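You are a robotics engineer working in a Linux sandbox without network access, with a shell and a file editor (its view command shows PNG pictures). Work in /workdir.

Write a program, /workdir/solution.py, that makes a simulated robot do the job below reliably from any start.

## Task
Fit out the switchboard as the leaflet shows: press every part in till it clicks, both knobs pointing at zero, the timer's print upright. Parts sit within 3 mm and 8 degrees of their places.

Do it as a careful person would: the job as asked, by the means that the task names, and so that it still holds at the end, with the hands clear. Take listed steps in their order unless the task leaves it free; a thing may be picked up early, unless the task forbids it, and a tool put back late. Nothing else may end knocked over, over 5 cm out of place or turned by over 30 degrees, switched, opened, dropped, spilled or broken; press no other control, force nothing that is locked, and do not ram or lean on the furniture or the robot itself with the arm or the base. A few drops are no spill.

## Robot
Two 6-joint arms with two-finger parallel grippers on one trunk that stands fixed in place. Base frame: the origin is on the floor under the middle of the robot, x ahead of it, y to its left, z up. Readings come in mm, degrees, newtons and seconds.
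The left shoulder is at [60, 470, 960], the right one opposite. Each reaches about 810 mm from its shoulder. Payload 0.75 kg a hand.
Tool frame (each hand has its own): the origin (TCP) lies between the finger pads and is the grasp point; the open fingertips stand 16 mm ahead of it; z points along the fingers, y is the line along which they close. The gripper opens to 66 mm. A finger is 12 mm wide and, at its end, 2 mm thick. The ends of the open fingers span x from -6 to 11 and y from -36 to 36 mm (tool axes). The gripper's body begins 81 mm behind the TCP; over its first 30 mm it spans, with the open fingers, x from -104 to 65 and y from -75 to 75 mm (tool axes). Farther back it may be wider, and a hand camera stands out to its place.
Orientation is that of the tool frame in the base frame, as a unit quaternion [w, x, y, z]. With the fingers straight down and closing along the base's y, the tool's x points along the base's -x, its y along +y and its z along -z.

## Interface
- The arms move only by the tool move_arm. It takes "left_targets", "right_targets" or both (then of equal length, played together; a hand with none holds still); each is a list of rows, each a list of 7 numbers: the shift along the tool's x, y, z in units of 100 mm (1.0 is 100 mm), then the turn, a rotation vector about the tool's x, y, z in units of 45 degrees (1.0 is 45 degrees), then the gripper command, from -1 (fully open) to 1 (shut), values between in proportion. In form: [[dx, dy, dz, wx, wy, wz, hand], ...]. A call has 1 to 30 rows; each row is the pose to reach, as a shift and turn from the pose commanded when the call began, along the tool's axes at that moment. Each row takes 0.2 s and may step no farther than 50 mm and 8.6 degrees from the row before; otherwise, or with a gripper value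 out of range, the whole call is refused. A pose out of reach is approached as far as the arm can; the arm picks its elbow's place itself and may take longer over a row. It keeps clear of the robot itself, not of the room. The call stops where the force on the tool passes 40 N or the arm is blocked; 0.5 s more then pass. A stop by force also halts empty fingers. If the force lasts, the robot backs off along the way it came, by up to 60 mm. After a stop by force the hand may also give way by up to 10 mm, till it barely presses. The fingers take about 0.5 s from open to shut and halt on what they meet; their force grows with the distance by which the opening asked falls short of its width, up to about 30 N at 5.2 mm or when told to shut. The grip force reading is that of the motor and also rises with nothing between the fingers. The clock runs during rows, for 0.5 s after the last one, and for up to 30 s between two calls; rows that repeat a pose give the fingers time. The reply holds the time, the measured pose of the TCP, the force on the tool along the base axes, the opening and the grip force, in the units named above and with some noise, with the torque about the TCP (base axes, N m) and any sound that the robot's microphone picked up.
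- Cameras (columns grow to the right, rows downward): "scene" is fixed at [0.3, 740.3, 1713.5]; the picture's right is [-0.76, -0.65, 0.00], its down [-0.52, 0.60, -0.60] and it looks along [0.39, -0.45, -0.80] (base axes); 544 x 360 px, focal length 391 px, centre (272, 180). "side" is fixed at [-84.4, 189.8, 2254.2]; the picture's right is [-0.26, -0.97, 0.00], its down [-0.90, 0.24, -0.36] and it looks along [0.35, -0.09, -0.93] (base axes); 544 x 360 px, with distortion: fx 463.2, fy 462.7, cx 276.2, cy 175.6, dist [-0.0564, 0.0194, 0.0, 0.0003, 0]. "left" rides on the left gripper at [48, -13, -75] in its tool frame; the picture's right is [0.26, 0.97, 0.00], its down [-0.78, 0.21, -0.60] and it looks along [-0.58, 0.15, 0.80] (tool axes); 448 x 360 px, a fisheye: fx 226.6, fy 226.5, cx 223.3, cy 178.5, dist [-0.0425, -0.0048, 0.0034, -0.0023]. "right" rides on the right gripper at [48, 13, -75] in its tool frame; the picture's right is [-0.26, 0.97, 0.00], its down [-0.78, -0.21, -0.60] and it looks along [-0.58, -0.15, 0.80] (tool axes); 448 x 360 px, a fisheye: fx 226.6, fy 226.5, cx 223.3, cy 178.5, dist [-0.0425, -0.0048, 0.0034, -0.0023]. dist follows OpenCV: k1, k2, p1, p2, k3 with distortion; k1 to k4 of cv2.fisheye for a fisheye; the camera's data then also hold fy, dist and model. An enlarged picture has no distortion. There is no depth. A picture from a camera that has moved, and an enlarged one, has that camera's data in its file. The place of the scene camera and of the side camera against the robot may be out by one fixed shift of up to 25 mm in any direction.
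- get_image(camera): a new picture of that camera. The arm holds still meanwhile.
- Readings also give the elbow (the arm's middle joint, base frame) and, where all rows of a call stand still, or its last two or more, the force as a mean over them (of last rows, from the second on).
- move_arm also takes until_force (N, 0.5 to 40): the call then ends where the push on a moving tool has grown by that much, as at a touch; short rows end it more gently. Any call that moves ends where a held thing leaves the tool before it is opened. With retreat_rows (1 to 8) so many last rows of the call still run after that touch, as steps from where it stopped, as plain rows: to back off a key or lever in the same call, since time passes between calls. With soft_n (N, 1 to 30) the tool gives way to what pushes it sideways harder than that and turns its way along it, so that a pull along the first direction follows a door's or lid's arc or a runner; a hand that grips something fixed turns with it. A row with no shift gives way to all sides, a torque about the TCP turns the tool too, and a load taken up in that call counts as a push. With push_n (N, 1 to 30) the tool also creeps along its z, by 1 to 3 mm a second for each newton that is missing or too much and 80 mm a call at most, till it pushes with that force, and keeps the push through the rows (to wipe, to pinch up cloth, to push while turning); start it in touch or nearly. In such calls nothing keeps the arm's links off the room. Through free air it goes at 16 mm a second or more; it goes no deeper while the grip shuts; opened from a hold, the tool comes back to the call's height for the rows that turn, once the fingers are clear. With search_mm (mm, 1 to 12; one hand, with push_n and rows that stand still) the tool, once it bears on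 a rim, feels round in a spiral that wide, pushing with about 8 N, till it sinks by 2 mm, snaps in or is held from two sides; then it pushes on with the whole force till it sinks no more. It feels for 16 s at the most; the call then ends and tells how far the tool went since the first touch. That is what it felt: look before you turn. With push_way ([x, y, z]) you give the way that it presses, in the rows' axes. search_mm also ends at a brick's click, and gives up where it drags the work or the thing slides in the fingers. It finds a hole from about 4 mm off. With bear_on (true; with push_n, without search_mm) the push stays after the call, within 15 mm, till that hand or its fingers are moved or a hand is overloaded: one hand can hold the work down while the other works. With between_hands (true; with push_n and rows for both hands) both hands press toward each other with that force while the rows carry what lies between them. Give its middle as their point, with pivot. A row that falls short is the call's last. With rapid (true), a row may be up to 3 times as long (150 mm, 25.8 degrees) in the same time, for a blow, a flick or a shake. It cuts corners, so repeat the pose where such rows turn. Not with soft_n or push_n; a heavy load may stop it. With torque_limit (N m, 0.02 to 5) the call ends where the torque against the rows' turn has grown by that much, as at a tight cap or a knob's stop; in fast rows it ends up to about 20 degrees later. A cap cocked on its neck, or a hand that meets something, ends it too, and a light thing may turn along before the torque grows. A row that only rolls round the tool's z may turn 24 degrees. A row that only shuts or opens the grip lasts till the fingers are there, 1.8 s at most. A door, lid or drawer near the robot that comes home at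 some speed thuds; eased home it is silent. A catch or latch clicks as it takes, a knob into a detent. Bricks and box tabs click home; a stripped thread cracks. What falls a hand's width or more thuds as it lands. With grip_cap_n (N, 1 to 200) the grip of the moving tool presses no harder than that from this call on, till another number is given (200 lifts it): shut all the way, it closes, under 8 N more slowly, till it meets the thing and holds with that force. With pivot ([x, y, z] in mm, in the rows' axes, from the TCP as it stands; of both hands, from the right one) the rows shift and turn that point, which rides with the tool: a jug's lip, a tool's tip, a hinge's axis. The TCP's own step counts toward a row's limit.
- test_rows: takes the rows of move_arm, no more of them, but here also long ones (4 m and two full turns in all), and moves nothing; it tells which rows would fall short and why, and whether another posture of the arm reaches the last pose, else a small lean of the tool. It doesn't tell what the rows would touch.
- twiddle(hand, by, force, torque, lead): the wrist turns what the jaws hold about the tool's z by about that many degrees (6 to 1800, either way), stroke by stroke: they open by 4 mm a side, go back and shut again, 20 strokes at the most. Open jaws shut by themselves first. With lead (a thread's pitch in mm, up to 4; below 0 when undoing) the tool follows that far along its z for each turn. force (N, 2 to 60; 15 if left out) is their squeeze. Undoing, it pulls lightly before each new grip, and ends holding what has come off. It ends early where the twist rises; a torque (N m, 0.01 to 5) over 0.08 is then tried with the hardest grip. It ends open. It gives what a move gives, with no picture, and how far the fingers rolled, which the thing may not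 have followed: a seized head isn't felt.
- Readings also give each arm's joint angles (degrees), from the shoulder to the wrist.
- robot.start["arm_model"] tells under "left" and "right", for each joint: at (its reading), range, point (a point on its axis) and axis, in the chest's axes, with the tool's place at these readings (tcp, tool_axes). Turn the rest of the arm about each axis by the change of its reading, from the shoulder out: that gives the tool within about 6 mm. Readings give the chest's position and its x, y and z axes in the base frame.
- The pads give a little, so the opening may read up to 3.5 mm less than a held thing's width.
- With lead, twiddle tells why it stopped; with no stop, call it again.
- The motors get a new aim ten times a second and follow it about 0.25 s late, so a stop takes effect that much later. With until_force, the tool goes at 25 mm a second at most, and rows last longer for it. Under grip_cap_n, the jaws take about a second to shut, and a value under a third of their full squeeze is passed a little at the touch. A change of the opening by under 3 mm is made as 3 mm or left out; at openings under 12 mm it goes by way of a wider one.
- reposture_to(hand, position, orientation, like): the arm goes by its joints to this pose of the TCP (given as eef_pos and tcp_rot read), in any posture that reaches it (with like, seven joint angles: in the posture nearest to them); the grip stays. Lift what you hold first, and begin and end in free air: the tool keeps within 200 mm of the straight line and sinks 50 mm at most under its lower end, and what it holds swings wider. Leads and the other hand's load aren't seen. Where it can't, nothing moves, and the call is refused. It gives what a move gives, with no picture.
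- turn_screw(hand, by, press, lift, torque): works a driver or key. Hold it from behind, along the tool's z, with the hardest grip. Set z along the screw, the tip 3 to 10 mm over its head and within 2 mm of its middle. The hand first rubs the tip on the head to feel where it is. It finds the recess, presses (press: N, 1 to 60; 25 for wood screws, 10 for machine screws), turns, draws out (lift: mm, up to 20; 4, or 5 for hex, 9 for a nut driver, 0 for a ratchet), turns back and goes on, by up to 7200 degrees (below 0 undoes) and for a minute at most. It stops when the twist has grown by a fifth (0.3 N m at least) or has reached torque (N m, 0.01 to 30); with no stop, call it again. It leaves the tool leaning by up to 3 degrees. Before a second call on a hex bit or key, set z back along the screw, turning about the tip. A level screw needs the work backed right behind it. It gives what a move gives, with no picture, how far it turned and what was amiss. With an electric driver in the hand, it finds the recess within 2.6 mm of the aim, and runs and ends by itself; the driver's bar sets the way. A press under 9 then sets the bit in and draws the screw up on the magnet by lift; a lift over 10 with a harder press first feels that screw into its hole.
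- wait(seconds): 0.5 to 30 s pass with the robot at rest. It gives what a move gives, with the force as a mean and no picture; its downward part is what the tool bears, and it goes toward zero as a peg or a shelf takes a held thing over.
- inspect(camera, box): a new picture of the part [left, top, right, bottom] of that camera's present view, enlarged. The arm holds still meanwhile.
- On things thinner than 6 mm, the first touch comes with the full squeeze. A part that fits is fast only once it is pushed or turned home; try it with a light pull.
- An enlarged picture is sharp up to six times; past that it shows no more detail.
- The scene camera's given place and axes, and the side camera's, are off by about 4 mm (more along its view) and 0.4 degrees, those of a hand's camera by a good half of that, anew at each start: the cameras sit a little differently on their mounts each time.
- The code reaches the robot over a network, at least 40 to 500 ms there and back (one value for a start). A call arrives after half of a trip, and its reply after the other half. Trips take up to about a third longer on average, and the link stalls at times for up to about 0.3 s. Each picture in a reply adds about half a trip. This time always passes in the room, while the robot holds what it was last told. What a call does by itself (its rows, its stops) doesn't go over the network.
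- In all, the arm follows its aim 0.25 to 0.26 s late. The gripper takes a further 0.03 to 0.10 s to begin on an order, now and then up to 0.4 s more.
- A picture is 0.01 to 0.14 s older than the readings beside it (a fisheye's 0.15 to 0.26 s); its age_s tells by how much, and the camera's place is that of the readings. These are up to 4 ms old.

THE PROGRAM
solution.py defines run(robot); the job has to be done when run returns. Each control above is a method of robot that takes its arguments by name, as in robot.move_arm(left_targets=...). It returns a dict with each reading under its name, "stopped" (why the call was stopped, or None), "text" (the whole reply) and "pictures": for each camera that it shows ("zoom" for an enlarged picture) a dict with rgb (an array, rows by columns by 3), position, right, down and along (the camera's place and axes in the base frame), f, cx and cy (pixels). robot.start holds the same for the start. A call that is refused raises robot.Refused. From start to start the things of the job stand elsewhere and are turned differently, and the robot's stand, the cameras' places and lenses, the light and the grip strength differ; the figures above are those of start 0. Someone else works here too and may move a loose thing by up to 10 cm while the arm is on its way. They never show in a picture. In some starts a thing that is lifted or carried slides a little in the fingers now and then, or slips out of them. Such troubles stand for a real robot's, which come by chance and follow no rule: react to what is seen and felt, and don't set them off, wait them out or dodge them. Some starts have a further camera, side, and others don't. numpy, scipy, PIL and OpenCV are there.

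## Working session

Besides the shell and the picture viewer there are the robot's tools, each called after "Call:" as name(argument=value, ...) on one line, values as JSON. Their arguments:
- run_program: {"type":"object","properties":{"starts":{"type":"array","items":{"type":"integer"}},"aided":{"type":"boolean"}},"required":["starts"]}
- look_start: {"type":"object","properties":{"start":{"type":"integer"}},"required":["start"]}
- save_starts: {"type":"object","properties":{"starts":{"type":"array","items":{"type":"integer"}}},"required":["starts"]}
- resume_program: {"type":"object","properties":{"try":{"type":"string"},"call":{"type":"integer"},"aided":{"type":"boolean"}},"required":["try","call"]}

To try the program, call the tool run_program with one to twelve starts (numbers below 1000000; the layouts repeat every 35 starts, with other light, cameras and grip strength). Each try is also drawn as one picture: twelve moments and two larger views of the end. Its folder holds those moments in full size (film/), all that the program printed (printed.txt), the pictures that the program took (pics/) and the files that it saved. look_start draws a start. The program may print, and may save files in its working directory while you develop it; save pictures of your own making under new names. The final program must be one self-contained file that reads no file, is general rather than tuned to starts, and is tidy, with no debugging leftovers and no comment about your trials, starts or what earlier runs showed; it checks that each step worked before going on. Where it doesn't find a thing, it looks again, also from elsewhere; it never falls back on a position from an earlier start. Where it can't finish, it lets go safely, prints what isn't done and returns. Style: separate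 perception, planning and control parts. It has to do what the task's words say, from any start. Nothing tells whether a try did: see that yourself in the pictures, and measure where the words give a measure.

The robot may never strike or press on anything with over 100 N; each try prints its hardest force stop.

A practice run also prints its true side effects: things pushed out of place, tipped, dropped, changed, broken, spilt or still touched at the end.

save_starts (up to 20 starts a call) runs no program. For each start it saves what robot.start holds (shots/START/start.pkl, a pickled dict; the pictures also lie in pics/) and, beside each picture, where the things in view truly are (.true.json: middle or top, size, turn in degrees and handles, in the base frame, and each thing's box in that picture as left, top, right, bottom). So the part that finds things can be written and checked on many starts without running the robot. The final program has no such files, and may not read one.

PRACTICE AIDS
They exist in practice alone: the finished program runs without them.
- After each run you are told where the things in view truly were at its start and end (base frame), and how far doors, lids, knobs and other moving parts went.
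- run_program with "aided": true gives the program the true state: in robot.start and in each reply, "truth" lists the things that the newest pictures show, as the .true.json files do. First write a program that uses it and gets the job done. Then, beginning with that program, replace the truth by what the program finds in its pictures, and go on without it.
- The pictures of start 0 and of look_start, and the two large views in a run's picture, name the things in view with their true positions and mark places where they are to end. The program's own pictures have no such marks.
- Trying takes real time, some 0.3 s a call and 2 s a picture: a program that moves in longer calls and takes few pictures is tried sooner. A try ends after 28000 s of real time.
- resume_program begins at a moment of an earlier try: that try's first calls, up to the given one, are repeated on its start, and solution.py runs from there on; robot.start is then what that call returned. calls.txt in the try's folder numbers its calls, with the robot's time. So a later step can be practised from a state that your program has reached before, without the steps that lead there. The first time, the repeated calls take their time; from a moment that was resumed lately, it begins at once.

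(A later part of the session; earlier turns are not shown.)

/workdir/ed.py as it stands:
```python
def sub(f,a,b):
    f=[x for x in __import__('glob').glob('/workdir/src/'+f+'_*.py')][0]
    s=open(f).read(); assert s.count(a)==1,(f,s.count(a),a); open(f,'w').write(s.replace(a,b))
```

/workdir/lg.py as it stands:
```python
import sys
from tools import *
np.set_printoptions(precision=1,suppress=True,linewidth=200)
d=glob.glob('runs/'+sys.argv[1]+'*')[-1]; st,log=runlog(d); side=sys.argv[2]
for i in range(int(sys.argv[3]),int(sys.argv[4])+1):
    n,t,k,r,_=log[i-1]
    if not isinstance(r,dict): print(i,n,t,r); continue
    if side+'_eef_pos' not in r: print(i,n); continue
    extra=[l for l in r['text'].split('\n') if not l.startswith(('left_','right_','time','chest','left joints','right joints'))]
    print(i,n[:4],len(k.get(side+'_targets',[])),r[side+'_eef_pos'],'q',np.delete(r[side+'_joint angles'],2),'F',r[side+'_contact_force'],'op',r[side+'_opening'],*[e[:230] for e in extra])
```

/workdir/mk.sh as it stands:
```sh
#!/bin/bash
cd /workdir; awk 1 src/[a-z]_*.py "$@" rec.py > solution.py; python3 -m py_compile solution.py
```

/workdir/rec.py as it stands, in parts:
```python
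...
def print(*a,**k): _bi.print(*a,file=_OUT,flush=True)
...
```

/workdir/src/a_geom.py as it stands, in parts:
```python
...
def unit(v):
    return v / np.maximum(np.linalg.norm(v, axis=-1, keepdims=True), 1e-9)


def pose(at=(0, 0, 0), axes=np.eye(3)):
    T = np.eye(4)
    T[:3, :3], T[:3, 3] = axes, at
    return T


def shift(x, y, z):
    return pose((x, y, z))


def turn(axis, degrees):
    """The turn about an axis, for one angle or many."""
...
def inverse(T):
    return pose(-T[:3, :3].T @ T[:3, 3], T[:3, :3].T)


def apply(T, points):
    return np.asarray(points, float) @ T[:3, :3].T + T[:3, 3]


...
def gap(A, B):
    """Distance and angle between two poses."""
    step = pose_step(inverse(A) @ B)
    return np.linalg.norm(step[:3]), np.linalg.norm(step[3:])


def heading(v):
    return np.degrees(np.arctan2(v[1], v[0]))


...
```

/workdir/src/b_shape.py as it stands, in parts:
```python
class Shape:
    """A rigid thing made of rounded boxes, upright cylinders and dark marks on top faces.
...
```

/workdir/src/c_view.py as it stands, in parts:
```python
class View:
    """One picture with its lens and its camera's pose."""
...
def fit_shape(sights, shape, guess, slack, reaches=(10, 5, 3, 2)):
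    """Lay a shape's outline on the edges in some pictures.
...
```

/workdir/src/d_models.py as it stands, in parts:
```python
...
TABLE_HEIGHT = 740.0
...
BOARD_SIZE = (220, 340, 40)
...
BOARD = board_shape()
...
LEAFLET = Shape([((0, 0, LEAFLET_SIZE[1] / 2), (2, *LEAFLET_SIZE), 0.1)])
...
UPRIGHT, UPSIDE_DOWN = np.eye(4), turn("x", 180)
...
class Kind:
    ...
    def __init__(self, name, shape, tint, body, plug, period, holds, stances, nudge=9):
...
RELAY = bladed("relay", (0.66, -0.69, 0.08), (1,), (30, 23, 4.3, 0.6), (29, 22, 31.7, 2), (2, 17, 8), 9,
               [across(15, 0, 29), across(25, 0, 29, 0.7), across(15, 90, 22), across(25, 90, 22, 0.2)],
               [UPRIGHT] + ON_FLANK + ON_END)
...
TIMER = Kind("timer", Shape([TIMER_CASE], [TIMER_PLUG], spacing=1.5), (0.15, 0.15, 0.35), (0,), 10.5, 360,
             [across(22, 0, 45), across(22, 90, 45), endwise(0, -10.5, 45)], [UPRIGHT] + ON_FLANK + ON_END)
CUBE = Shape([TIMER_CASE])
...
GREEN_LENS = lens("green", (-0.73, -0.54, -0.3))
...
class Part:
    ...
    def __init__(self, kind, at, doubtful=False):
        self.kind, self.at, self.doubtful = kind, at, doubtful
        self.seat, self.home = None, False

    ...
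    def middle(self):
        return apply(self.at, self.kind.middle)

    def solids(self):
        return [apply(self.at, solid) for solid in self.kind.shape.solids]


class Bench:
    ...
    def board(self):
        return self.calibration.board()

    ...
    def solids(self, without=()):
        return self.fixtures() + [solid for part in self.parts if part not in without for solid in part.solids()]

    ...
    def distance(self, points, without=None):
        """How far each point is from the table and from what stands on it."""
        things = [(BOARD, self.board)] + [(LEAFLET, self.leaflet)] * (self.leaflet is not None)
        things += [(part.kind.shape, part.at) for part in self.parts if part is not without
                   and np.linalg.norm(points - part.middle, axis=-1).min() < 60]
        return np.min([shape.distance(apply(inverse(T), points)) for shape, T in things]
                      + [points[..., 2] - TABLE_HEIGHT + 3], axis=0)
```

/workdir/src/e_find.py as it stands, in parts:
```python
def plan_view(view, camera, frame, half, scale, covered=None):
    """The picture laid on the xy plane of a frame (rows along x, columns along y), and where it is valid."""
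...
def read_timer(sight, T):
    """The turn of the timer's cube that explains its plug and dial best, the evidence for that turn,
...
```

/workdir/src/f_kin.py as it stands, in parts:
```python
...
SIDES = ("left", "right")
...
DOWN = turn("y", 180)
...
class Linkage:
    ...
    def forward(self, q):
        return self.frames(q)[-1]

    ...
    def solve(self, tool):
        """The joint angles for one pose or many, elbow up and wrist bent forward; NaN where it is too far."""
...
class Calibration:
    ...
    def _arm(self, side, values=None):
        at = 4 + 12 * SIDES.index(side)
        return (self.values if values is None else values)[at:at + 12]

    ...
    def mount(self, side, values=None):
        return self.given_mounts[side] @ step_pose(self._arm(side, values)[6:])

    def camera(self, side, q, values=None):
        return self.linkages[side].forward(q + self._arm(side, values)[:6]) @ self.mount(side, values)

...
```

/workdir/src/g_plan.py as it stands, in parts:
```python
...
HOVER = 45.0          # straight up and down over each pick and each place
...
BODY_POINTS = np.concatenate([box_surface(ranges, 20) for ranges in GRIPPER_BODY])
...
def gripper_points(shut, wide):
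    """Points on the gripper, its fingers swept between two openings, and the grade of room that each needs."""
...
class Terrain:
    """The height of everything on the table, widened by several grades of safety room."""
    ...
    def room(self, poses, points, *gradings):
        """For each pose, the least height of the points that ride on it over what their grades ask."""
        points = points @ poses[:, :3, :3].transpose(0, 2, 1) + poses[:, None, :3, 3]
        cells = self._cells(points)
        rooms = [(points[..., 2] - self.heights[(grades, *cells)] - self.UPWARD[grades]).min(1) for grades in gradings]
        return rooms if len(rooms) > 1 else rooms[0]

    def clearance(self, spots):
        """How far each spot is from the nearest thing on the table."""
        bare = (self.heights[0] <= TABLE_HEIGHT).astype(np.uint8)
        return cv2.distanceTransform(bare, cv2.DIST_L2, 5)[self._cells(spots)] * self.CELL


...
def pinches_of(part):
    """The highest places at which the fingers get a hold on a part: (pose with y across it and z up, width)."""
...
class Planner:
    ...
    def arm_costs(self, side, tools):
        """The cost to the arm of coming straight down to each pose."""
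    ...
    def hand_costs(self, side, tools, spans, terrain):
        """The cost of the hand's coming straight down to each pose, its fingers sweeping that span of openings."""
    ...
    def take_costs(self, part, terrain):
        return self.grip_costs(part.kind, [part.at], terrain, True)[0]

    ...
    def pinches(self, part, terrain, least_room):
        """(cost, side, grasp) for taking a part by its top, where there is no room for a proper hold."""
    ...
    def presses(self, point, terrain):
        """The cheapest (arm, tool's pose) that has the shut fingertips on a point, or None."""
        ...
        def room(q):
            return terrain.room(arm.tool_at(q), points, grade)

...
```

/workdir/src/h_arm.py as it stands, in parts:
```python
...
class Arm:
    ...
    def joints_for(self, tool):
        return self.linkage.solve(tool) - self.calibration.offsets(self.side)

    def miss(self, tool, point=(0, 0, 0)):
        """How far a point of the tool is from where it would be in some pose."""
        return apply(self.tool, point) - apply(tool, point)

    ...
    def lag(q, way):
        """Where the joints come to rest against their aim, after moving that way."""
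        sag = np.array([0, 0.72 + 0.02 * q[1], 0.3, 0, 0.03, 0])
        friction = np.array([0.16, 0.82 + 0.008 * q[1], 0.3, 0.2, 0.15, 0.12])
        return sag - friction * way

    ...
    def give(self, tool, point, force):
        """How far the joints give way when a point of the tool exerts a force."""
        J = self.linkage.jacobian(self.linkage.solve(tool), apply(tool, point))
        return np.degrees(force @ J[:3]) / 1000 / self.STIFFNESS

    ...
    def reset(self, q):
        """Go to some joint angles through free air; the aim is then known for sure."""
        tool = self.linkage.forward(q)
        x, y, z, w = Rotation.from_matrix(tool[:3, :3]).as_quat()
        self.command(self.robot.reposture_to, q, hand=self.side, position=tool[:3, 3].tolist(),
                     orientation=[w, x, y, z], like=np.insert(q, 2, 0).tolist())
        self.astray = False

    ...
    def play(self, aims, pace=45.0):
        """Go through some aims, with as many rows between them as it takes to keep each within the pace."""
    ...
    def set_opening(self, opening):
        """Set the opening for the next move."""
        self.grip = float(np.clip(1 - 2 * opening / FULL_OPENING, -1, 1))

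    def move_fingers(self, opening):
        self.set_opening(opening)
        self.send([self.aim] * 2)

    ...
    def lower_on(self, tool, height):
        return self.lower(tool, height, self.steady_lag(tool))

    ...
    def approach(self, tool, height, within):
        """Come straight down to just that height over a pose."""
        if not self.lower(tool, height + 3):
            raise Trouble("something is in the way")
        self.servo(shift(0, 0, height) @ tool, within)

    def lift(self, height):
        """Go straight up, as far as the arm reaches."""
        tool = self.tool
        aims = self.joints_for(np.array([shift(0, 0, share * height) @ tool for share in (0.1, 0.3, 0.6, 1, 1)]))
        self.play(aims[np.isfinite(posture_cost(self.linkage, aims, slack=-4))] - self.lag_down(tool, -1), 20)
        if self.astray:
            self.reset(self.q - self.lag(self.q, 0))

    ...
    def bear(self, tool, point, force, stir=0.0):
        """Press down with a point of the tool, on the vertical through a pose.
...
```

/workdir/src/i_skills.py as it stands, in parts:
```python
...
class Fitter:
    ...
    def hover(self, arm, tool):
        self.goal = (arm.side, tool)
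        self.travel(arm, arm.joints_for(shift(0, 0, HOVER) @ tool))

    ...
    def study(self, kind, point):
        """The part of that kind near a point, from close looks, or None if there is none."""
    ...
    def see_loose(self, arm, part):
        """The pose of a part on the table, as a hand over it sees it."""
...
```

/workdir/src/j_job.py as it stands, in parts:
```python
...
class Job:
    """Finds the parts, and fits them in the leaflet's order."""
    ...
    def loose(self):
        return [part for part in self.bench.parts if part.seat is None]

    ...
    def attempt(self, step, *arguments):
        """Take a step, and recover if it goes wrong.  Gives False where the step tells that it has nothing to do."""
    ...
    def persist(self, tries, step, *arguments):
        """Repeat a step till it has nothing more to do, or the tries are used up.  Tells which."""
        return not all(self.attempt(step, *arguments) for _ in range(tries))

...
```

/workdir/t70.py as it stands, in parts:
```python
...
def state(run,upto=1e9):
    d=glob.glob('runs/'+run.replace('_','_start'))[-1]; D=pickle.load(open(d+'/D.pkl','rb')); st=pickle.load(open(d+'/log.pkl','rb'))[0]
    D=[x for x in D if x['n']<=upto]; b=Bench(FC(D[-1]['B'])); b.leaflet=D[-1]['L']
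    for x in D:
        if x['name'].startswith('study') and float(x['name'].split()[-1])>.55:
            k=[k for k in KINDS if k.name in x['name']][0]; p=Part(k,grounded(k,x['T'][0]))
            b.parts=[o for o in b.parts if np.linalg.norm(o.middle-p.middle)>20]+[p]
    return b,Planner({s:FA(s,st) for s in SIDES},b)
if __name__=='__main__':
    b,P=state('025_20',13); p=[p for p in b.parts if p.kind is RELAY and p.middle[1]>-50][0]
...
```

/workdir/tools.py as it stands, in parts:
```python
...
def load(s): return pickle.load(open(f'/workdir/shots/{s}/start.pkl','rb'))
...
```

View /workdir/v/a.png

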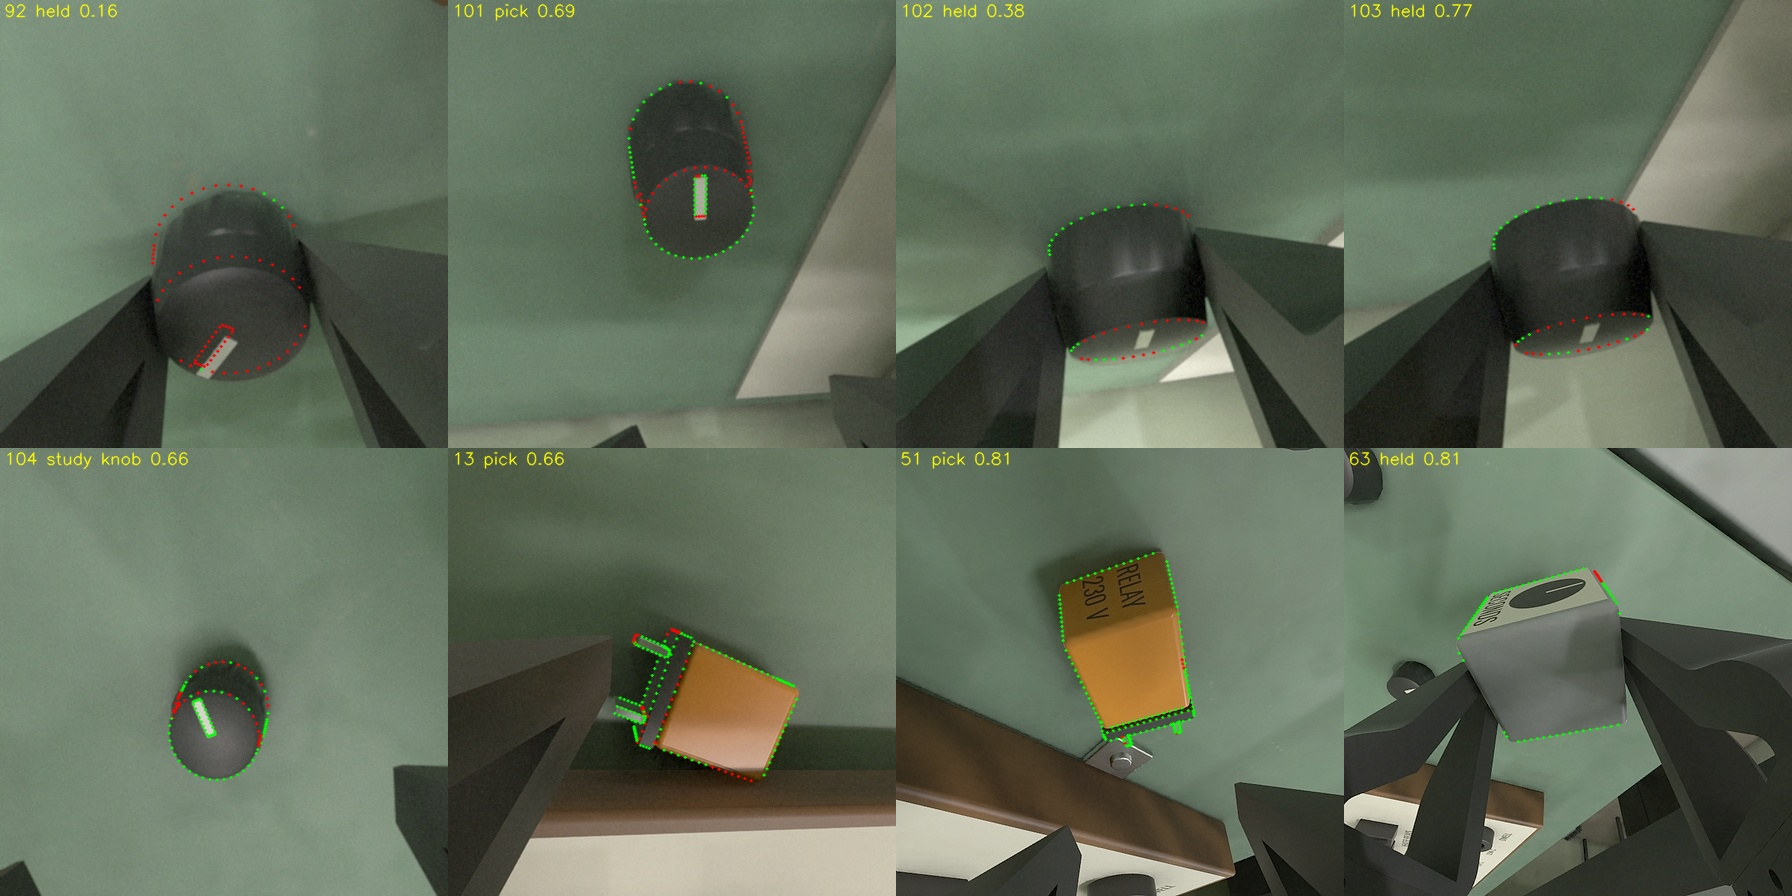

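```bash
cd /workdir && sed -n 165,185p runs/026_start32/out.txt | cut -c1-170; cat > t74.py <<'E'
from t70 import *
D=pickle.load(open('runs/026_start32/D.pkl','rb'))
for x in D:
    if x['n'] in (61,63):
        print(x['n'],x['tool'],x['T'][0],sep='\n')
        P,g=gripper_points(44,44); print('lowest',apply(x['tool'],P)[:,2].min(),P[np.argmin(apply(x['tool'],P)[:,2])],'part',apply(x['T'][0],TIMER.shape.corners)[:,2].min())
x=[x for x in D if x['n']==51][0]
v=View(x['pic']); c,val=plan_view(v,x['cam'],x['B']@shift(0,-180,-37),(40,40),0.1)
im=(255*c**.45).clip(0,255).astype(np.uint8); 
for k in range(0,801,100): im[k:k+1]=255; im[:,k:k+1]=255
cv2.imwrite('v/a.png',im[...,::-1])
E
python3 t74.py
```

```text
      heard snap
    push 23 [ 0.6 -0.6  0.4] [-6.6 -4.9 25.2]
== timer right stops 1   cost 5.0 width 45 z [-0.  1. -0.] t=696
[60 c399]    see 0.91 [0.4 0.2 2.3] 0.2 err [-0.1 -0.9  2.8] tilt 89/90
    at pick [-0.1  0.8 -0.3] [-6.  -2.6  3.7]
    width 44.2 45
[61 c407]    held 44.2 0.84 [ 0.2 -0.6 -0.7 -0.2  0.  -0.2]
[62 c409]    held 44.2 0.90 [0. 0. 0. 0. 0. 0.]
[63 c411]    held 44.2 0.81 [0. 0. 0. 0. 0. 0.]
    put [ 0.3 -0.3  6.4] [-7.2 -6.2 21.5]
  TROUBLE something is in the way c416
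    put [2.  0.6 5.6] [-1.9 -2.3 22.4]
[64 c430]  study timer right [ 383.9 -285.   762.4] 0.78 err [-0.4 -1.2  2.9] tilt 90/90 False
[65 c432]  study timer right [ 383.6 -285.2  762.8] 0.87 err [-0.6 -0.9  2.4] tilt 89/90 True
[66 c434]  study knob right [ 502.8 -308.4  750. ] 0.82 err [-1.3 -1.4  2.2] tilt 0/0 True
[67 c436]  study knob right [ 460.7 -194.8  749.9] 0.78 err [-0.3 -1.8  1.8] tilt 0/0 True
== timer right stops 1   cost 5.0 width 45 z [-0.  1. -0.] t=758
[68 c438]    see 0.91 [-0.1 -0.3  2.2] 0.7 err [-0.7 -1.1  2.8] tilt 89/90
    at pick [0.4 0.5 0.3] [1.8 1.7 3.5]
    width 44.2 45
[69 c447]    held 44.2 0.85 [ 0.2 -0.4 -0.7 -0.  -0.1  0. ]
61
[[  -0.92   -0.38   -0.01  379.93]
 [  -0.38    0.92   -0.01 -286.18]
 [   0.01   -0.     -1.    769.62]
 [   0.      0.      0.      1.  ]]
[[  -0.38   -0.01   -0.93  398.03]
 [   0.93   -0.     -0.38 -278.51]
 [  -0.     -1.      0.01  764.98]
 [   0.      0.      0.      1.  ]]
lowest 753.5729419949963 [-2.5 23.5 16. ] part 742.7201105693616
63
[[   0.65   -0.76    0.01  390.08]
 [  -0.76   -0.65    0.   -292.66]
 [   0.     -0.01   -1.    815.7 ]
 [   0.      0.      0.      1.  ]]
[[  -0.77    0.01    0.64  377.25]
 [  -0.64    0.     -0.77 -277.73]
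 [  -0.01   -1.      0.    811.2 ]
 [   0.      0.      0.      1.  ]]
lowest 799.5061106275987 [-2.5 23.5 16. ] part 788.7866588522971
```

View /workdir/v/a.png

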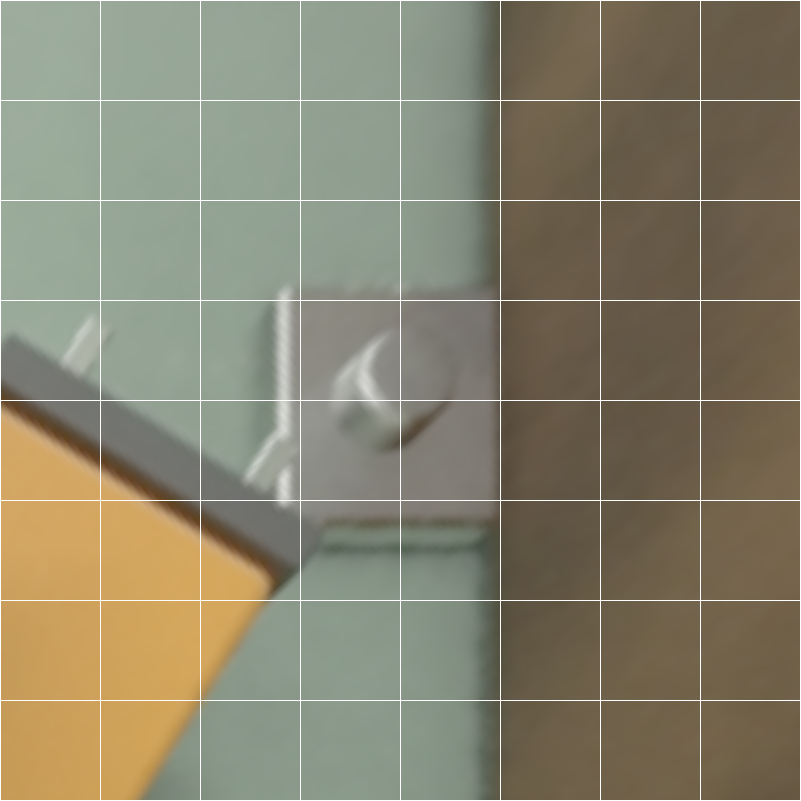

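```bash
cd /workdir && for f in runs/02[56]_*/out.txt; do echo $f $(grep -m1 leaflet $f | sed 's/.*board//') $(grep " see " $f | python3 -c "
import sys,re,numpy as np
z=[float(re.findall(r'err \[([^\]]*)\]',l)[0].split()[2]) for l in sys.stdin if float(l.split('see')[1].split()[0])>.5]
print('%.1f %.1f'%(np.mean(z),np.std(z)))"); done; grep -n "calibration\.\|linkage\.\(forward\|solve\)" src/[g-j]*.py | cut -c1-170
```

```text
runs/025_start1/out.txt [457.7 47.7 780.3] -0.2 1.2
runs/025_start13/out.txt [ 460.4 -159.9 778.7] -3.2 1.3
runs/025_start15/out.txt [ 501.1 -155.6 778.5] -2.5 1.1
runs/025_start18/out.txt [501.4 -7.4 783.6] 4.2 0.9
runs/025_start19/out.txt [456.3 50.9 781.6] 1.7 0.7
runs/025_start20/out.txt [457. -61.2 781.2] 0.8 1.1
runs/026_start17/out.txt [453.5 -56.1 780.9] 1.0 0.9
runs/026_start21/out.txt [459.9 37.9 781.2] 1.5 0.9
runs/026_start26/out.txt [458.4 42.5 782.1] 1.7 1.6
runs/026_start27/out.txt [501.7 -10.2 779.3] -1.1 0.8
runs/026_start32/out.txt [406.8 93.7 781.6] 2.0 0.8
runs/026_start33/out.txt [ 460.6 -153.6 781.7] 1.6 1.0
runs/026_start6/out.txt [450.5 -53. 782.2] 2.2 0.9
src/g_plan.py:285:        way = unit((np.linalg.inv(tools @ arm.calibration.mount(arm.side)) @ board)[:, :3, 3])
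src/g_plan.py:305:                eye = (tools[i] @ arm.calibration.mount(arm.side))[:3, 3]
src/h_arm.py:12:    """One arm.  Joint angles are as read; poses are true ones, by way of the calibration.
src/h_arm.py:29:        self.rest = self.linkage.solve(shift(300, 600 * self.outward, 1020) @ turn("z", 30 * self.outward) @ DOWN)
src/h_arm.py:44:        return self.linkage.forward(q + self.calibration.offsets(self.side))
src/h_arm.py:51:        return self.linkage.solve(tool) - self.calibration.offsets(self.side)
src/h_arm.py:71:        J = self.linkage.jacobian(self.linkage.solve(tool), apply(tool, point))
src/h_arm.py:95:        tool = self.linkage.forward(q)
src/h_arm.py:104:            back = inverse(self.linkage.forward(self.aim))
src/h_arm.py:105:            rows = [[*(pose_step(back @ self.linkage.forward(q)) / np.repeat([100, 45], 3)).tolist(), self.grip]
src/h_arm.py:118:                poses = self.linkage.forward(part)
src/h_arm.py:138:        mount = self.calibration.mount(self.side)
src/h_arm.py:224:        outward = self.linkage.frames(self.linkage.solve(tool))[0][:3, 0]
src/i_skills.py:71:        self.calibration.add(arm.side, arm.q, inverse(sight[1]) @ T, spread)
src/i_skills.py:79:                self.calibration.add(arm.side, arm.q, inverse(sight[1]) @ T, spread)
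src/i_skills.py:80:        print("   ", np.array(supports), self.calibration.offsets(arm.side))  #DBG
src/i_skills.py:133:        kind, mount, before = arm.load.kind, self.calibration.mount(arm.side), arm.hold
```

```bash
cd /workdir && head -4 runs/025_start20/out.txt runs/026_start21/out.txt; cat > t75.py <<'E'
from t70 import *
import re,t70
def offs(run,P):
    d=glob.glob('runs/'+run.replace('_','_start'))[-1]; L=open(d+'/out.txt').read().split('\n')
    L=[l for l in L[:8] if l.startswith('    [')]
    for s,l in zip(SIDES,L):
        o=np.array(re.findall(r'\[([^\]]*)\]',l)[1].split(),float); a=P.arms[s]
        a.joints_for=lambda t,a=a,o=o:a.linkage.solve(t)-o
        a.tool_at=lambda q,a=a,o=o:a.linkage.forward(q+o)
if __name__=='__main__':
 for run,kind in (('025_20',RELAY),('026_21',GREEN_LENS)):
  for lim in (70,71.5,72.5):
    b,P=state(run,14); offs(run,P); p=[p for p in b.parts if p.kind is kind and p.middle[1]>-50][0]
    for a in P.arms.values(): a.linkage.limits[1,1]=lim
    T=Terrain(b.solids([p])); print(run,lim-3,P.take_costs(p,T).min(),end=' ')
    for r in (5,2,0,-3,-6):
        o=P.pinches(p,T,r)
        if o:
            t=p.at@o[0][2].tool; print('room',r,len(o),'%.1f'%o[0][0],o[0][1],'w',o[0][2].width,o[0][2].wide,'z',t[:3,2],'y',t[:3,1],P.arms[o[0][1]].joints_for(t)); break
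    else: print()
E
python3 t75.py
```

```text
==> runs/025_start20/out.txt <==
left board 0.64 [455.  -44.5 769.9]
    [0.7 0.6 0.7 0.6 0.7 0.8 0.7] [-0.  -0.1 -0.5  1.  -1.3  0.4]
right board 0.72 [455.1 -47.2 779.7]
    [0.8 0.7 0.8 0.8 0.8 0.8 0.8] [-0.7  0.1  0.1 -0.5  0.7  1.6]

==> runs/026_start21/out.txt <==
left board 0.64 [464.4  64.7 775.1]
    [0.7 0.6 0.6 0.6 0.7 0.7 0.7] [ 0.  -0.3 -0.3  3.  -1.9 -0.2]
right board 0.63 [457.5  51.8 784.3]
    [0.7 0.7 0.7 0.6 0.7 0.8 0.8] [-1.   0.1 -0.  -0.1  1.2 -0.5]
025_20 67 inf 
025_20 68.5 inf room -6 2 22.4 left w 28.75 54.0 z [ 0.43 -0.31 -0.85] y [-0.28 -0.94  0.21] [  41.61   68.14   38.31   -5.24   43.54 -149.68]
025_20 69.5 inf room -6 2 22.3 left w 28.75 54.0 z [ 0.43 -0.31 -0.85] y [-0.28 -0.94  0.21] [  41.61   68.14   38.31   -5.24   43.54 -149.68]
026_21 67 inf 
026_21 68.5 inf 
026_21 69.5 inf 
```

```bash
cd /workdir && cat > t76.py <<'E'
from t75 import *
run,kind=(('025_20',RELAY),('026_21',GREEN_LENS))[int(sys.argv[1])]
b,P=state(run,14); offs(run,P); part=[p for p in b.parts if p.kind is kind and p.middle[1]>-50][0]
print(part.middle,b.board[:3,3],b.leaflet[:3,3],heading(b.leaflet[:2,0]))
for a in P.arms.values(): a.linkage.limits[1,1]=72.3
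terrain=Terrain(b.solids([part]))
twist, slant, tilt, flip = np.array(list(itertools.product((0,) if part.kind.round else range(-30, 31, 10), (-12, 0, 12), range(-60, 61, 3), (0, 180)))).T
leans = turn("z", twist) @ turn("x", slant) @ turn("y", tilt) @ DOWN @ turn("z", flip) @ shift(-2.5, 0, -12.5)
leans[:, :3, 3] += 1.5 * leans[:, :3, 0] * np.sign(leans[:, 2:3, 0])
res=[]
for (hold, width), side in itertools.product(pinches_of(part), SIDES):
    tools = hold @ leans
    tools[:, 2, 3] -= 0.4 * width * abs(tools[:, 2, 1])
    costs = P.arm_costs(side, tools); live=np.flatnonzero(np.isfinite(costs))
    if not len(live): continue
    for wide in (round(width)+7,round(width)+13):
        points, grades = gripper_points(wide, wide)
        fingers = points[grades < 2] @ tools[live, :3, :3].transpose(0, 2, 1) + tools[live, None, :3, 3]
        fit=part.kind.shape.distance(apply(inverse(part.at), fingers)).min(1); rooms=b.distance(fingers,part).min(1); body=terrain.room(tools[live],BODY_POINTS,1)
        bd=b.distance(BODY_POINTS@ tools[live, :3, :3].transpose(0, 2, 1) + tools[live, None, :3, 3],part).min(1)
        for i,f,r,bo,d in zip(live,fit,rooms,body,bd): res.append((min(r,f-1),side,width,wide,tilt[i],slant[i],twist[i],flip[i],round(heading(tools[i,:2,2])),round(hold[2,3]),'fit %.1f room %.1f body %.1f %.1f'%(f,r,bo,d),round(P.arms[side].joints_for(tools[i])[1],1)))
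for r in sorted(res,key=lambda r:-r[0])[:14]: print(*r[1:])
E
python3 t76.py 0; python3 t76.py 1
```

```text
[605.24  -1.9  751.59] [457.03 -61.18 781.21] [669.08 -99.81 743.28] 1.8943389843385183
left 28.75 42 -39 -12 20 180 -41 760 fit 1.6 room 0.3 body -33.3 -15.3 68.8
left 28.75 42 -36 -12 20 180 -42 759 fit 1.6 room 0.0 body -14.5 -7.5 68.9
left 28.75 42 -33 -12 20 180 -44 759 fit 2.1 room -0.7 body -4.5 -0.5 69.3
left 28.75 42 -39 -12 20 0 -41 760 fit 1.5 room -0.7 body -25.6 -7.6 68.3
left 28.75 42 -39 -12 20 180 -41 760 fit 1.5 room -0.7 body -21.6 -13.9 67.4
left 28.75 42 -36 -12 20 0 -42 759 fit 2.3 room -1.0 body -20.9 -6.3 68.4
left 28.75 42 -36 -12 20 180 -42 759 fit 2.3 room -1.0 body -11.5 -7.5 67.4
left 28.75 42 -36 -12 20 180 -42 759 fit 1.9 room -1.0 body -15.3 -8.2 68.2
left 28.75 42 -36 -12 30 180 -32 759 fit -0.0 room -0.1 body -14.5 -7.5 68.0
left 28.75 42 -36 -12 30 0 -32 759 fit -0.0 room -0.1 body -20.9 -6.1 69.0
left 28.75 42 -33 -12 30 180 -34 759 fit -0.2 room -0.1 body -7.3 0.6 68.7
left 28.75 36 -39 -12 20 0 -41 759 fit -0.3 room -1.3 body -25.9 -7.9 67.6
left 28.75 36 -39 -12 20 180 -41 759 fit -0.3 room -1.3 body -21.8 -12.5 66.8
left 28.75 42 -39 -12 30 0 -31 759 fit -0.3 room -1.1 body -25.9 -7.9 68.4
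[614.8   48.9  749.71] [459.9   37.89 781.23] [666.48  83.64 743.93] -3.3055674287456345
left 22.5 35 -27 -12 0 180 -37 754 fit 4.7 room 6.2 body -6.9 5.5 69.3
left 22.5 35 -30 -12 0 0 -35 754 fit 4.6 room 6.1 body -16.4 -3.9 67.7
left 22.5 35 -30 -12 0 180 -35 754 fit 4.6 room 6.1 body -5.5 -1.5 66.6
left 22.5 35 -30 -12 0 0 -50 754 fit 4.6 room 6.1 body -16.4 -4.9 69.1
left 22.5 35 -33 -12 0 180 -33 754 fit 4.6 room 5.8 body -12.6 -5.1 64.6
left 22.5 35 -33 -12 0 0 -48 754 fit 4.6 room 4.4 body -21.2 -3.8 66.2
left 22.5 35 -33 -12 0 180 -63 754 fit 4.6 room 4.2 body -22.7 -5.1 69.3
left 22.5 35 -33 -12 0 0 -33 754 fit 4.6 room 2.9 body -21.2 -6.4 65.4
left 22.5 35 -36 -12 0 0 -61 754 fit 4.6 room 2.5 body -22.5 -5.4 67.8
left 22.5 35 -36 -12 0 180 -61 754 fit 4.6 room 2.5 body -30.7 -12.7 66.7
left 22.5 35 -30 -12 0 180 -20 754 fit 4.7 room 2.4 body -0.8 3.2 68.9
left 22.5 35 -36 -12 0 0 -46 754 fit 4.6 room 2.3 body -26.1 -8.1 64.1
left 22.5 35 -36 -12 0 180 -31 754 fit 4.6 room 2.2 body -19.8 -12.7 63.2
left 22.5 29 -27 -12 0 180 -37 754 fit 1.8 room 6.8 body -6.9 5.5 69.3
```

```bash
cd /workdir && cat > edit4.py <<'E'
from ed import sub
# frame anchored to the board
sub('f','''    """Joint offsets, hand-camera mounts and the board's pose, from all sightings of the board."""
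''','''    """The board's place, the robot's height, joint offsets and hand-camera mounts, from all sightings of the board."""
''')
sub('f','''    def __init__(self, linkages, mounts, board):
        self.linkages, self.given_mounts = linkages, mounts
        self.slack = np.r_[200, 200, 15, 30, self.ARM_SLACK, self.ARM_SLACK]
        self.prior = np.r_[board[:2, 3], TABLE_HEIGHT + BOARD_SIZE[2], heading(board[:2, 0]), np.zeros(24)]
''','''    def __init__(self, linkages, mounts):
        self.linkages, self.given_mounts = linkages, mounts
        self.slack = np.r_[200, 200, 15, 30, self.ARM_SLACK, self.ARM_SLACK]
        self.prior = np.r_[480.0, np.zeros(27)]
''')
sub('f','''        return pose(values[:3]) @ turn("z", values[3])

    def offsets(self, side):
        return self._arm(side)[:6]
''','''        return shift(*values[:2], TABLE_HEIGHT + BOARD_SIZE[2]) @ turn("z", values[3])

    def tool(self, side, q, values=None):
        """The tool's true pose at some readings of the joints."""
        values = self.values if values is None else values
        return shift(0, 0, values[2]) @ self.linkages[side].forward(q + self._arm(side, values)[:6])

    def joints(self, side, tool):
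        return self.linkages[side].solve(shift(0, 0, -self.values[2]) @ tool) - self._arm(side)[:6]
''')
sub('f','''    def camera(self, side, q, values=None):
        return self.linkages[side].forward(q + self._arm(side, values)[:6]) @ self.mount(side, values)

''','')
sub('f','inverse(self.camera(side, q, values)) @','inverse(self.tool(side, q, values) @ self.mount(side, values)) @')
sub('h','self.linkage.forward(q + self.calibration.offsets(self.side))','self.calibration.tool(self.side, q)')
sub('h','self.linkage.solve(tool) - self.calibration.offsets(self.side)','self.calibration.joints(self.side, tool)')
sub('i','''for side, arm in self.arms.items()},
                                       shift(480, 0, TABLE_HEIGHT + BOARD_SIZE[2]))''','''for side, arm in self.arms.items()})''')
sub('i','self.calibration.offsets(arm.side))  #DBG','self.calibration._arm(arm.side)[:6], self.calibration.values[2])  #DBG')
# lugs
sub('d','''BOARD_BLOCK = Shape([((0, 0, -BOARD_SIZE[2] / 2), BOARD_SIZE, 0.1)])
''','''BOARD_BLOCK = Shape([((0, 0, -BOARD_SIZE[2] / 2), BOARD_SIZE, 0.1)])
LUGS = Shape([((0, 0, 4 - BOARD_SIZE[2]), (24, BOARD_SIZE[1] + 44, 8), 0.1)])
''')
sub('d','BOARD.solids + [wall]]','BOARD.solids + LUGS.solids + [wall]]')
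sub('d','things = [(BOARD, self.board)] + [(LEAFLET','things = [(BOARD, self.board), (LUGS, self.board)] + [(LEAFLET')
# timer's turn read again on the refined pose
sub('e','''    return kind is not TIMER or read_timer(sight, T)[2] > 10
''','''    if kind is TIMER:
        mend, _, lead = read_timer(sight, T)
        return np.allclose(mend, UPRIGHT) and lead > 10
    return True
''')
sub('e','''    if kind is TIMER:
        mend, evidence, _ = read_timer(sight, T)
''','''    if kind is TIMER:
        T = fit_shape([sight], CUBE, T, slack, (4, 3))[0]
        mend, evidence, _ = read_timer(sight, T)
''')
E
python3 edit4.py
cat > exp9.py <<'E'
def drag(f,arm,tool,tip,way,length,force):
    arm.set_opening(0); f.hover(arm,tool)
    arm.approach(tool,6,1.2); arm.lower_on(tool,-2); arm.bear(tool,tip,force)
    top=arm.miss(tool,tip); print('  on top',top,arm.force)
    last=arm.joints_for(tool)
    for s in np.arange(8,length+1,8):
        goal=pose(s*way+[0,0,top[2]])@tool; q=arm.joints_for(goal)
        aim=q-arm.lag(q,np.sign(q-last))+arm.give(goal,tip,force*(0.7*way-[0,0,1])); last=q
        arm.play([*np.linspace(arm.aim,aim,5)[1:],aim]); print('  drag',s,arm.miss(goal,tip),arm.force)
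        if arm.miss(goal,tip)[2]<-6: break
    arm.lift(HOVER); arm.move_fingers(66)
def do(self):
    f=self.fitter; a=f.arms['right']; f.busy=a
    a.reset(np.array([-15,55,35,0,15,0.]))
    for q1 in (66,68,69,69.5,69.9,70.5,72):
        try: a.play([np.array([-15,q1,25,0,15,0.])]*2)
        except Trouble as t: print('T',t)
        print(q1,a.q,a.astray)
    a.reset(a.rest)
    self.persist(2,self.get_bearings)
    for part in list(self.loose()):
        if part.kind is TIMER or np.linalg.norm(part.middle[:2]-a.linkage.shoulder[:2]*[1,-np.sign(part.middle[1])])>640: continue
        try:
            z=np.arange(790,740,-.25); P=np.c_[np.tile(part.middle[:2],(len(z),1)),z]; top=P[np.argmax(part.kind.shape.distance(apply(inverse(part.at),P))<0)]
            T=f.terrain(part); arm,_=self.planner.presses(top,T)
            inward=unit((arm.linkage.shoulder-top)*[1,1,0]); best=None
            for ang in range(-60,61,20):
                way=apply(turn('z',ang),inward); pts=top+way*np.arange(0,61,10)[:,None]
                c=min(T.clearance(pts[:,:2]).min(),45)-abs(abs(ang)-45)/20-100*(apply(inverse(self.bench.board),pts[-1])[0]<-165)
                if best is None or c>best[0]: best=(c,way)
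            way=best[1]
            if best[0]<part.kind.radius: continue
            lean=turn('z',heading(-inward[:2]))@turn('y',-25)@DOWN; tip=np.array([7.5,0,16]) if lean[2,0]<0 else np.array([-2.5,0,16])
            tool=pose(top)@lean@pose(-tip)
            if np.isinf(self.planner.hand_costs(arm.side,np.array([tool,pose(56*way)@tool]),np.zeros((2,2)),T)).any(): print('no',part.kind.name); continue
            f.hover(arm,tool); seen=f.see_loose(arm,part); tool=pose((seen-part.at)[:3,3])@tool
            print('==',part.kind.name,part.middle,way*56,arm.side); m=part.middle
            drag(f,arm,tool,tip,way,56,5)
            self.bench.parts.remove(part); n=f.study(part.kind,m+way*40)
            if n: self.bench.parts.append(n); print('  MOVED',n.middle-m,'turned %.0f'%gap(n.at,part.at)[1],'z',n.at[:3,2])
        except Trouble as t: print('T',t); self.attempt(self.recover)
Job.do=do
E
./mk.sh exp9.py
```

```text
(no output)
```

Call:
run_program(starts=[21,26], aided=true)

```text
start 21: the program ran to its end; ended at 12 s after 9 calls; force stops 1, the hardest at 49 N; side effects: none; picture: runs/027_start21/film.png
truly, at the start (base frame, mm): porcelain fuse middle [660.0, 373.0, 752.0], turned -12.0 degrees; porcelain fuse middle [300.0, 355.0, 752.0], turned 157.0 degrees; small fuse middle [298.0, 106.0, 750.0], turned 14.0 degrees; relay middle [293.0, -55.0, 751.0], turned -49.0 degrees; relay middle [533.0, -333.0, 751.0], turned 0.0 degrees; timer middle [380.0, -247.0, 762.0], turned -25.0 degrees; red lamp lens middle [374.0, 280.0, 750.0], turned 8.0 degrees; yellow lamp lens middle [480.0, 282.0, 750.0], turned 47.0 degrees; green lamp lens middle [610.0, 57.0, 750.0], turned -78.0 degrees; heat knob middle [466.0, -184.0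, 750.0], turned 166.0 degrees; heat knob middle [534.0, -192.0, 750.0], turned 157.0 degrees
truly, at the end (base frame, mm): porcelain fuse middle [660.0, 373.0, 752.0], turned -12.0 degrees; porcelain fuse middle [300.0, 355.0, 752.0], turned 157.0 degrees; small fuse middle [298.0, 106.0, 750.0], turned 14.0 degrees; relay middle [293.0, -55.0, 751.0], turned -49.0 degrees; relay middle [533.0, -333.0, 751.0], turned 0.0 degrees; timer middle [380.0, -247.0, 762.0], turned -25.0 degrees; red lamp lens middle [374.0, 280.0, 750.0], turned 8.0 degrees; yellow lamp lens middle [480.0, 282.0, 750.0], turned 47.0 degrees; green lamp lens middle [610.0, 57.0, 750.0], turned -78.0 degrees; heat knob middle [466.0, -184.0, 750.0], turned 166.0 degrees; heat knob middle [534.0, -192.0, 750.0], turned 157.0 degrees
CRASH ^^^^^^^^^^^^^^^^^^^^^
  File "solution.py", line 1509, in command
    raise Trouble(reply["stopped"] or "the arm was hindered")
<run_path>.Trouble: stopped (right hand): the force on the tool passed its limit at 49 N (the readings are from after the stop); the commanded pose is now the measured one

start 26: the program ran to its end; ended at 237 s after 133 calls; force stops 0; side effects: none; picture: runs/027_start26/film.png
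truly, at the start (base frame, mm): porcelain fuse middle [433.0, 325.0, 752.0], turned 57.0 degrees; porcelain fuse middle [312.0, 198.0, 752.0], turned -130.0 degrees; small fuse middle [588.0, 337.0, 750.0], turned 170.0 degrees; relay middle [627.0, -41.0, 751.0], turned -99.0 degrees; relay middle [436.0, -349.0, 751.0], turned 131.0 degrees; timer middle [359.0, -260.0, 762.0], turned -93.0 degrees; red lamp lens middle [380.0, 257.0, 750.0], turned -115.0 degrees; yellow lamp lens middle [607.0, 203.0, 750.0], turned -125.0 degrees; green lamp lens middle [393.0, 391.0, 750.0], turned 107.0 degrees; heat knob middle [418.0, -178.0, 750.0], turned 148.0 degrees; heat knob middle [480.0, -253.0, 750.0], turned -138.0 degrees
truly, at the end (base frame, mm): porcelain fuse middle [433.0, 325.0, 752.0], turned 57.0 degrees; porcelain fuse middle [312.0, 198.0, 752.0], turned -130.0 degrees; small fuse middle [555.0, 386.0, 751.0], turned 170.0 degrees; relay middle [627.0, -41.0, 751.0], turned -99.0 degrees; relay middle [436.0, -349.0, 751.0], turned 131.0 degrees; timer middle [359.0, -260.0, 762.0], turned -93.0 degrees; red lamp lens middle [380.0, 257.0, 750.0], turned -115.0 degrees; yellow lamp lens middle [670.0, 245.0, 750.0], turned -131.0 degrees; green lamp lens middle [393.0, 391.0, 750.0], turned 107.0 degrees; heat knob middle [418.0, -178.0, 750.0], turned 148.0 degrees; heat knob middle [480.0, -253.0, 750.0], turned -138.0 degrees
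```

```bash
cd /workdir && head -20 runs/027_start21/out.txt | cut -c1-200; python3 lg.py 027_start21 right 1 9; grep -v study runs/027_start26/out.txt | cut -c1-200
```

```text
66 [-14.9  65.9  27.4  -0.9  14.2   0.9] False
68 [-14.9  68.1  27.   -0.5  14.3   0.4] False
69 [-14.9  69.1  26.7  -0.5  14.4   0.5] False
69.5 [-14.9  69.5  26.9  -0.5  14.6   0.6] False
69.9 [-14.9  69.7  26.9  -0.1  14.1   0.3] False
70.5 [-14.9  69.6  27.1  -0.2  14.1   0.2] False
       ['right hand out of reach, approached as far as the arm can: row 1 (row 1: joint 2 at its end (1 is at the shoulder); short by 11.0 mm and 1.0 degrees)']
T the arm was hindered
72 [-14.9  69.9  28.1  -0.5  13.4   0.6] True
       []
Traceback (most recent call last):
  File "solution.py", line 2310, in run
    try: _run(R)
         ~~~~^^^
  File "solution.py", line 2219, in run
    job.do()
    ~~~~~~^^
  File "solution.py", line 2240, in do
    a.reset(a.rest)
    ~~~~~~~^^^^^^^^
1 repo 0 [805.6, -668.7, 1016.1] q [-14.9  55.4  36.   -0.4  15.6   0.4] F [-18.7, 3.9, -1.3] op 66.0
2 move 3 [821.5, -673.0, 951.4] q [-14.9  65.8  27.5  -0.5  14.3   0.5] F [-21.6, 6.0, -0.1] op 66.0
3 move 2 [821.2, -672.8, 924.3] q [-14.9  68.   27.   -0.4  14.4   0.4] F [-9.9, 2.8, 1.5] op 66.0
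4 move 2 [820.8, -672.7, 912.5] q [-14.9  69.   26.9  -0.4  14.5   0.4] F [-9.0, 2.3, 3.1] op 66.0
5 move 2 [820.0, -672.4, 904.8] q [-14.9  69.5  26.8  -0.4  14.7   0.5] F [-21.2, 5.1, 1.7] op 66.0
6 move 2 [820.4, -672.6, 903.4] q [-14.9  69.6  27.   -0.2  14.2   0.4] F [-10.5, 3.6, 2.1] op 66.0
7 move 2 [820.0, -672.8, 902.7] q [-14.9  69.6  27.   -0.6  14.2   0.5] F [-15.0, 3.7, 3.5] op 66.0
8 move 2 [818.8, -672.2, 892.7] q [-14.9  69.8  28.2  -0.2  13.3   0.2] F [-5.6, 1.9, 4.1] op 66.0 right hand out of reach, approached as far as the arm can: row 1 (row 1: joint 2 at its end (1 is at the shoulder); short by 11.0 mm and 1.0 degrees)
9 repo 0 [771.4, -682.9, 818.6] q [-16.6  66.2  39.7  -0.5  23.    0.5] F [-11.2, 3.8, 1.4] op 66.0 stops so far: 1, the hardest at 49 N stopped (right hand): the force on the tool passed its limit at 49 N (the readings are from after the stop); the commanded pose is now the measured one
66 [-14.9  66.9  25.4   0.5  14.9  -0.4] False
68 [-15.   68.9  24.9   1.3  15.5  -1.2] False
69 [-15.   69.3  26.3  -0.3  14.6   0.3] False
69.5 [-15.   69.4  26.4  -0.3  14.6   0.3] False
69.9 [-15.1  69.5  26.3   0.3  14.8  -0.3] False
70.5 [-15.1  69.7  26.7   0.3  14.6  -0.3] False
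72 [-15.   70.   29.6  -0.2  12.9   0.2] False
left board 0.69 [448.4  48.7 774.6]
    [0.7 0.6 0.7 0.7 0.8 0.8 0.7] [ 0.  -0.2  0.2  1.9 -2.1  9.1] -0.941969025694491
right board 0.70 [460.6  48.1 777.6]
      travel miss [ 0.5  1.  -0.5 -2.   0.1  2.3]
    [0.8 0.8 0.8 0.7 0.8 0.8 0.8] [-1.7 -0.  -0.6  3.1  1.6  2.8] -2.3803860146652416
leaflet 0.76 [682.6 -49.2 743.2] board [458.6  42.4 780. ]
no green lens
no red lens
no relay
no knob
[13 c94]    see 0.85 [-1.2  2.3 -1.7] 0.1 err [ 5.2 -2.  -2. ] tilt 0/0
== yellow lens [613.4 198.7 749.7] [-3.8 55.9  0. ] left
  on top [-3.7  0.2 -7.8] [ 1.3 -1.   2.8]
  drag 8 [-0.8 10.1 -9.9] [-0.3 -1.1  2.2]
[15 c112]    see 0.84 [-0.2  0.5 -2.2] 0.3 err [ 5.2 -1.9 -2.1] tilt 90/90
== small fuse [593.5 334.6 750.1] [-32.7  45.4   0. ] left
  on top [2.2 0.9 1. ] [-2.4  1.7  6.7]
  drag 8 [-1.8  3.3 -0. ] [ 9.7 -4.2 -0.4]
  drag 16 [-0.4  2.9  0.1] [ 9.6 -4.4  0.1]
  drag 24 [ 0.   4.2 -0.1] [ 8.2 -3.7  0.4]
  drag 32 [-0.7  3.5  0.2] [ 9.7 -3.   0.1]
  drag 40 [-0.3  4.8  0. ] [ 8.7 -3.1  0.7]
  drag 48 [0.9 3.1 0. ] [ 8.8 -2.5  0.8]
  drag 56 [0.3 3.8 0. ] [ 9.6 -3.3  0.5]
  MOVED [-32.5  49.1   0.9] turned 12 z [-1.   0.2 -0.2]
no knob
no porcelain fuse
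Not done: a porcelain fuse isn't fitted
Not done: a porcelain fuse isn't fitted
Not done: a small fuse isn't fitted
Not done: a relay isn't fitted
Not done: a relay isn't fitted
Not done: a timer isn't fitted
Not done: a red lens isn't fitted
Not done: a yellow lens isn't fitted
Not done: a green lens isn't fitted
Not done: a knob isn't fitted
Not done: a knob isn't fitted
calls 133 robot time 236.6 real 125 cpu 22
```

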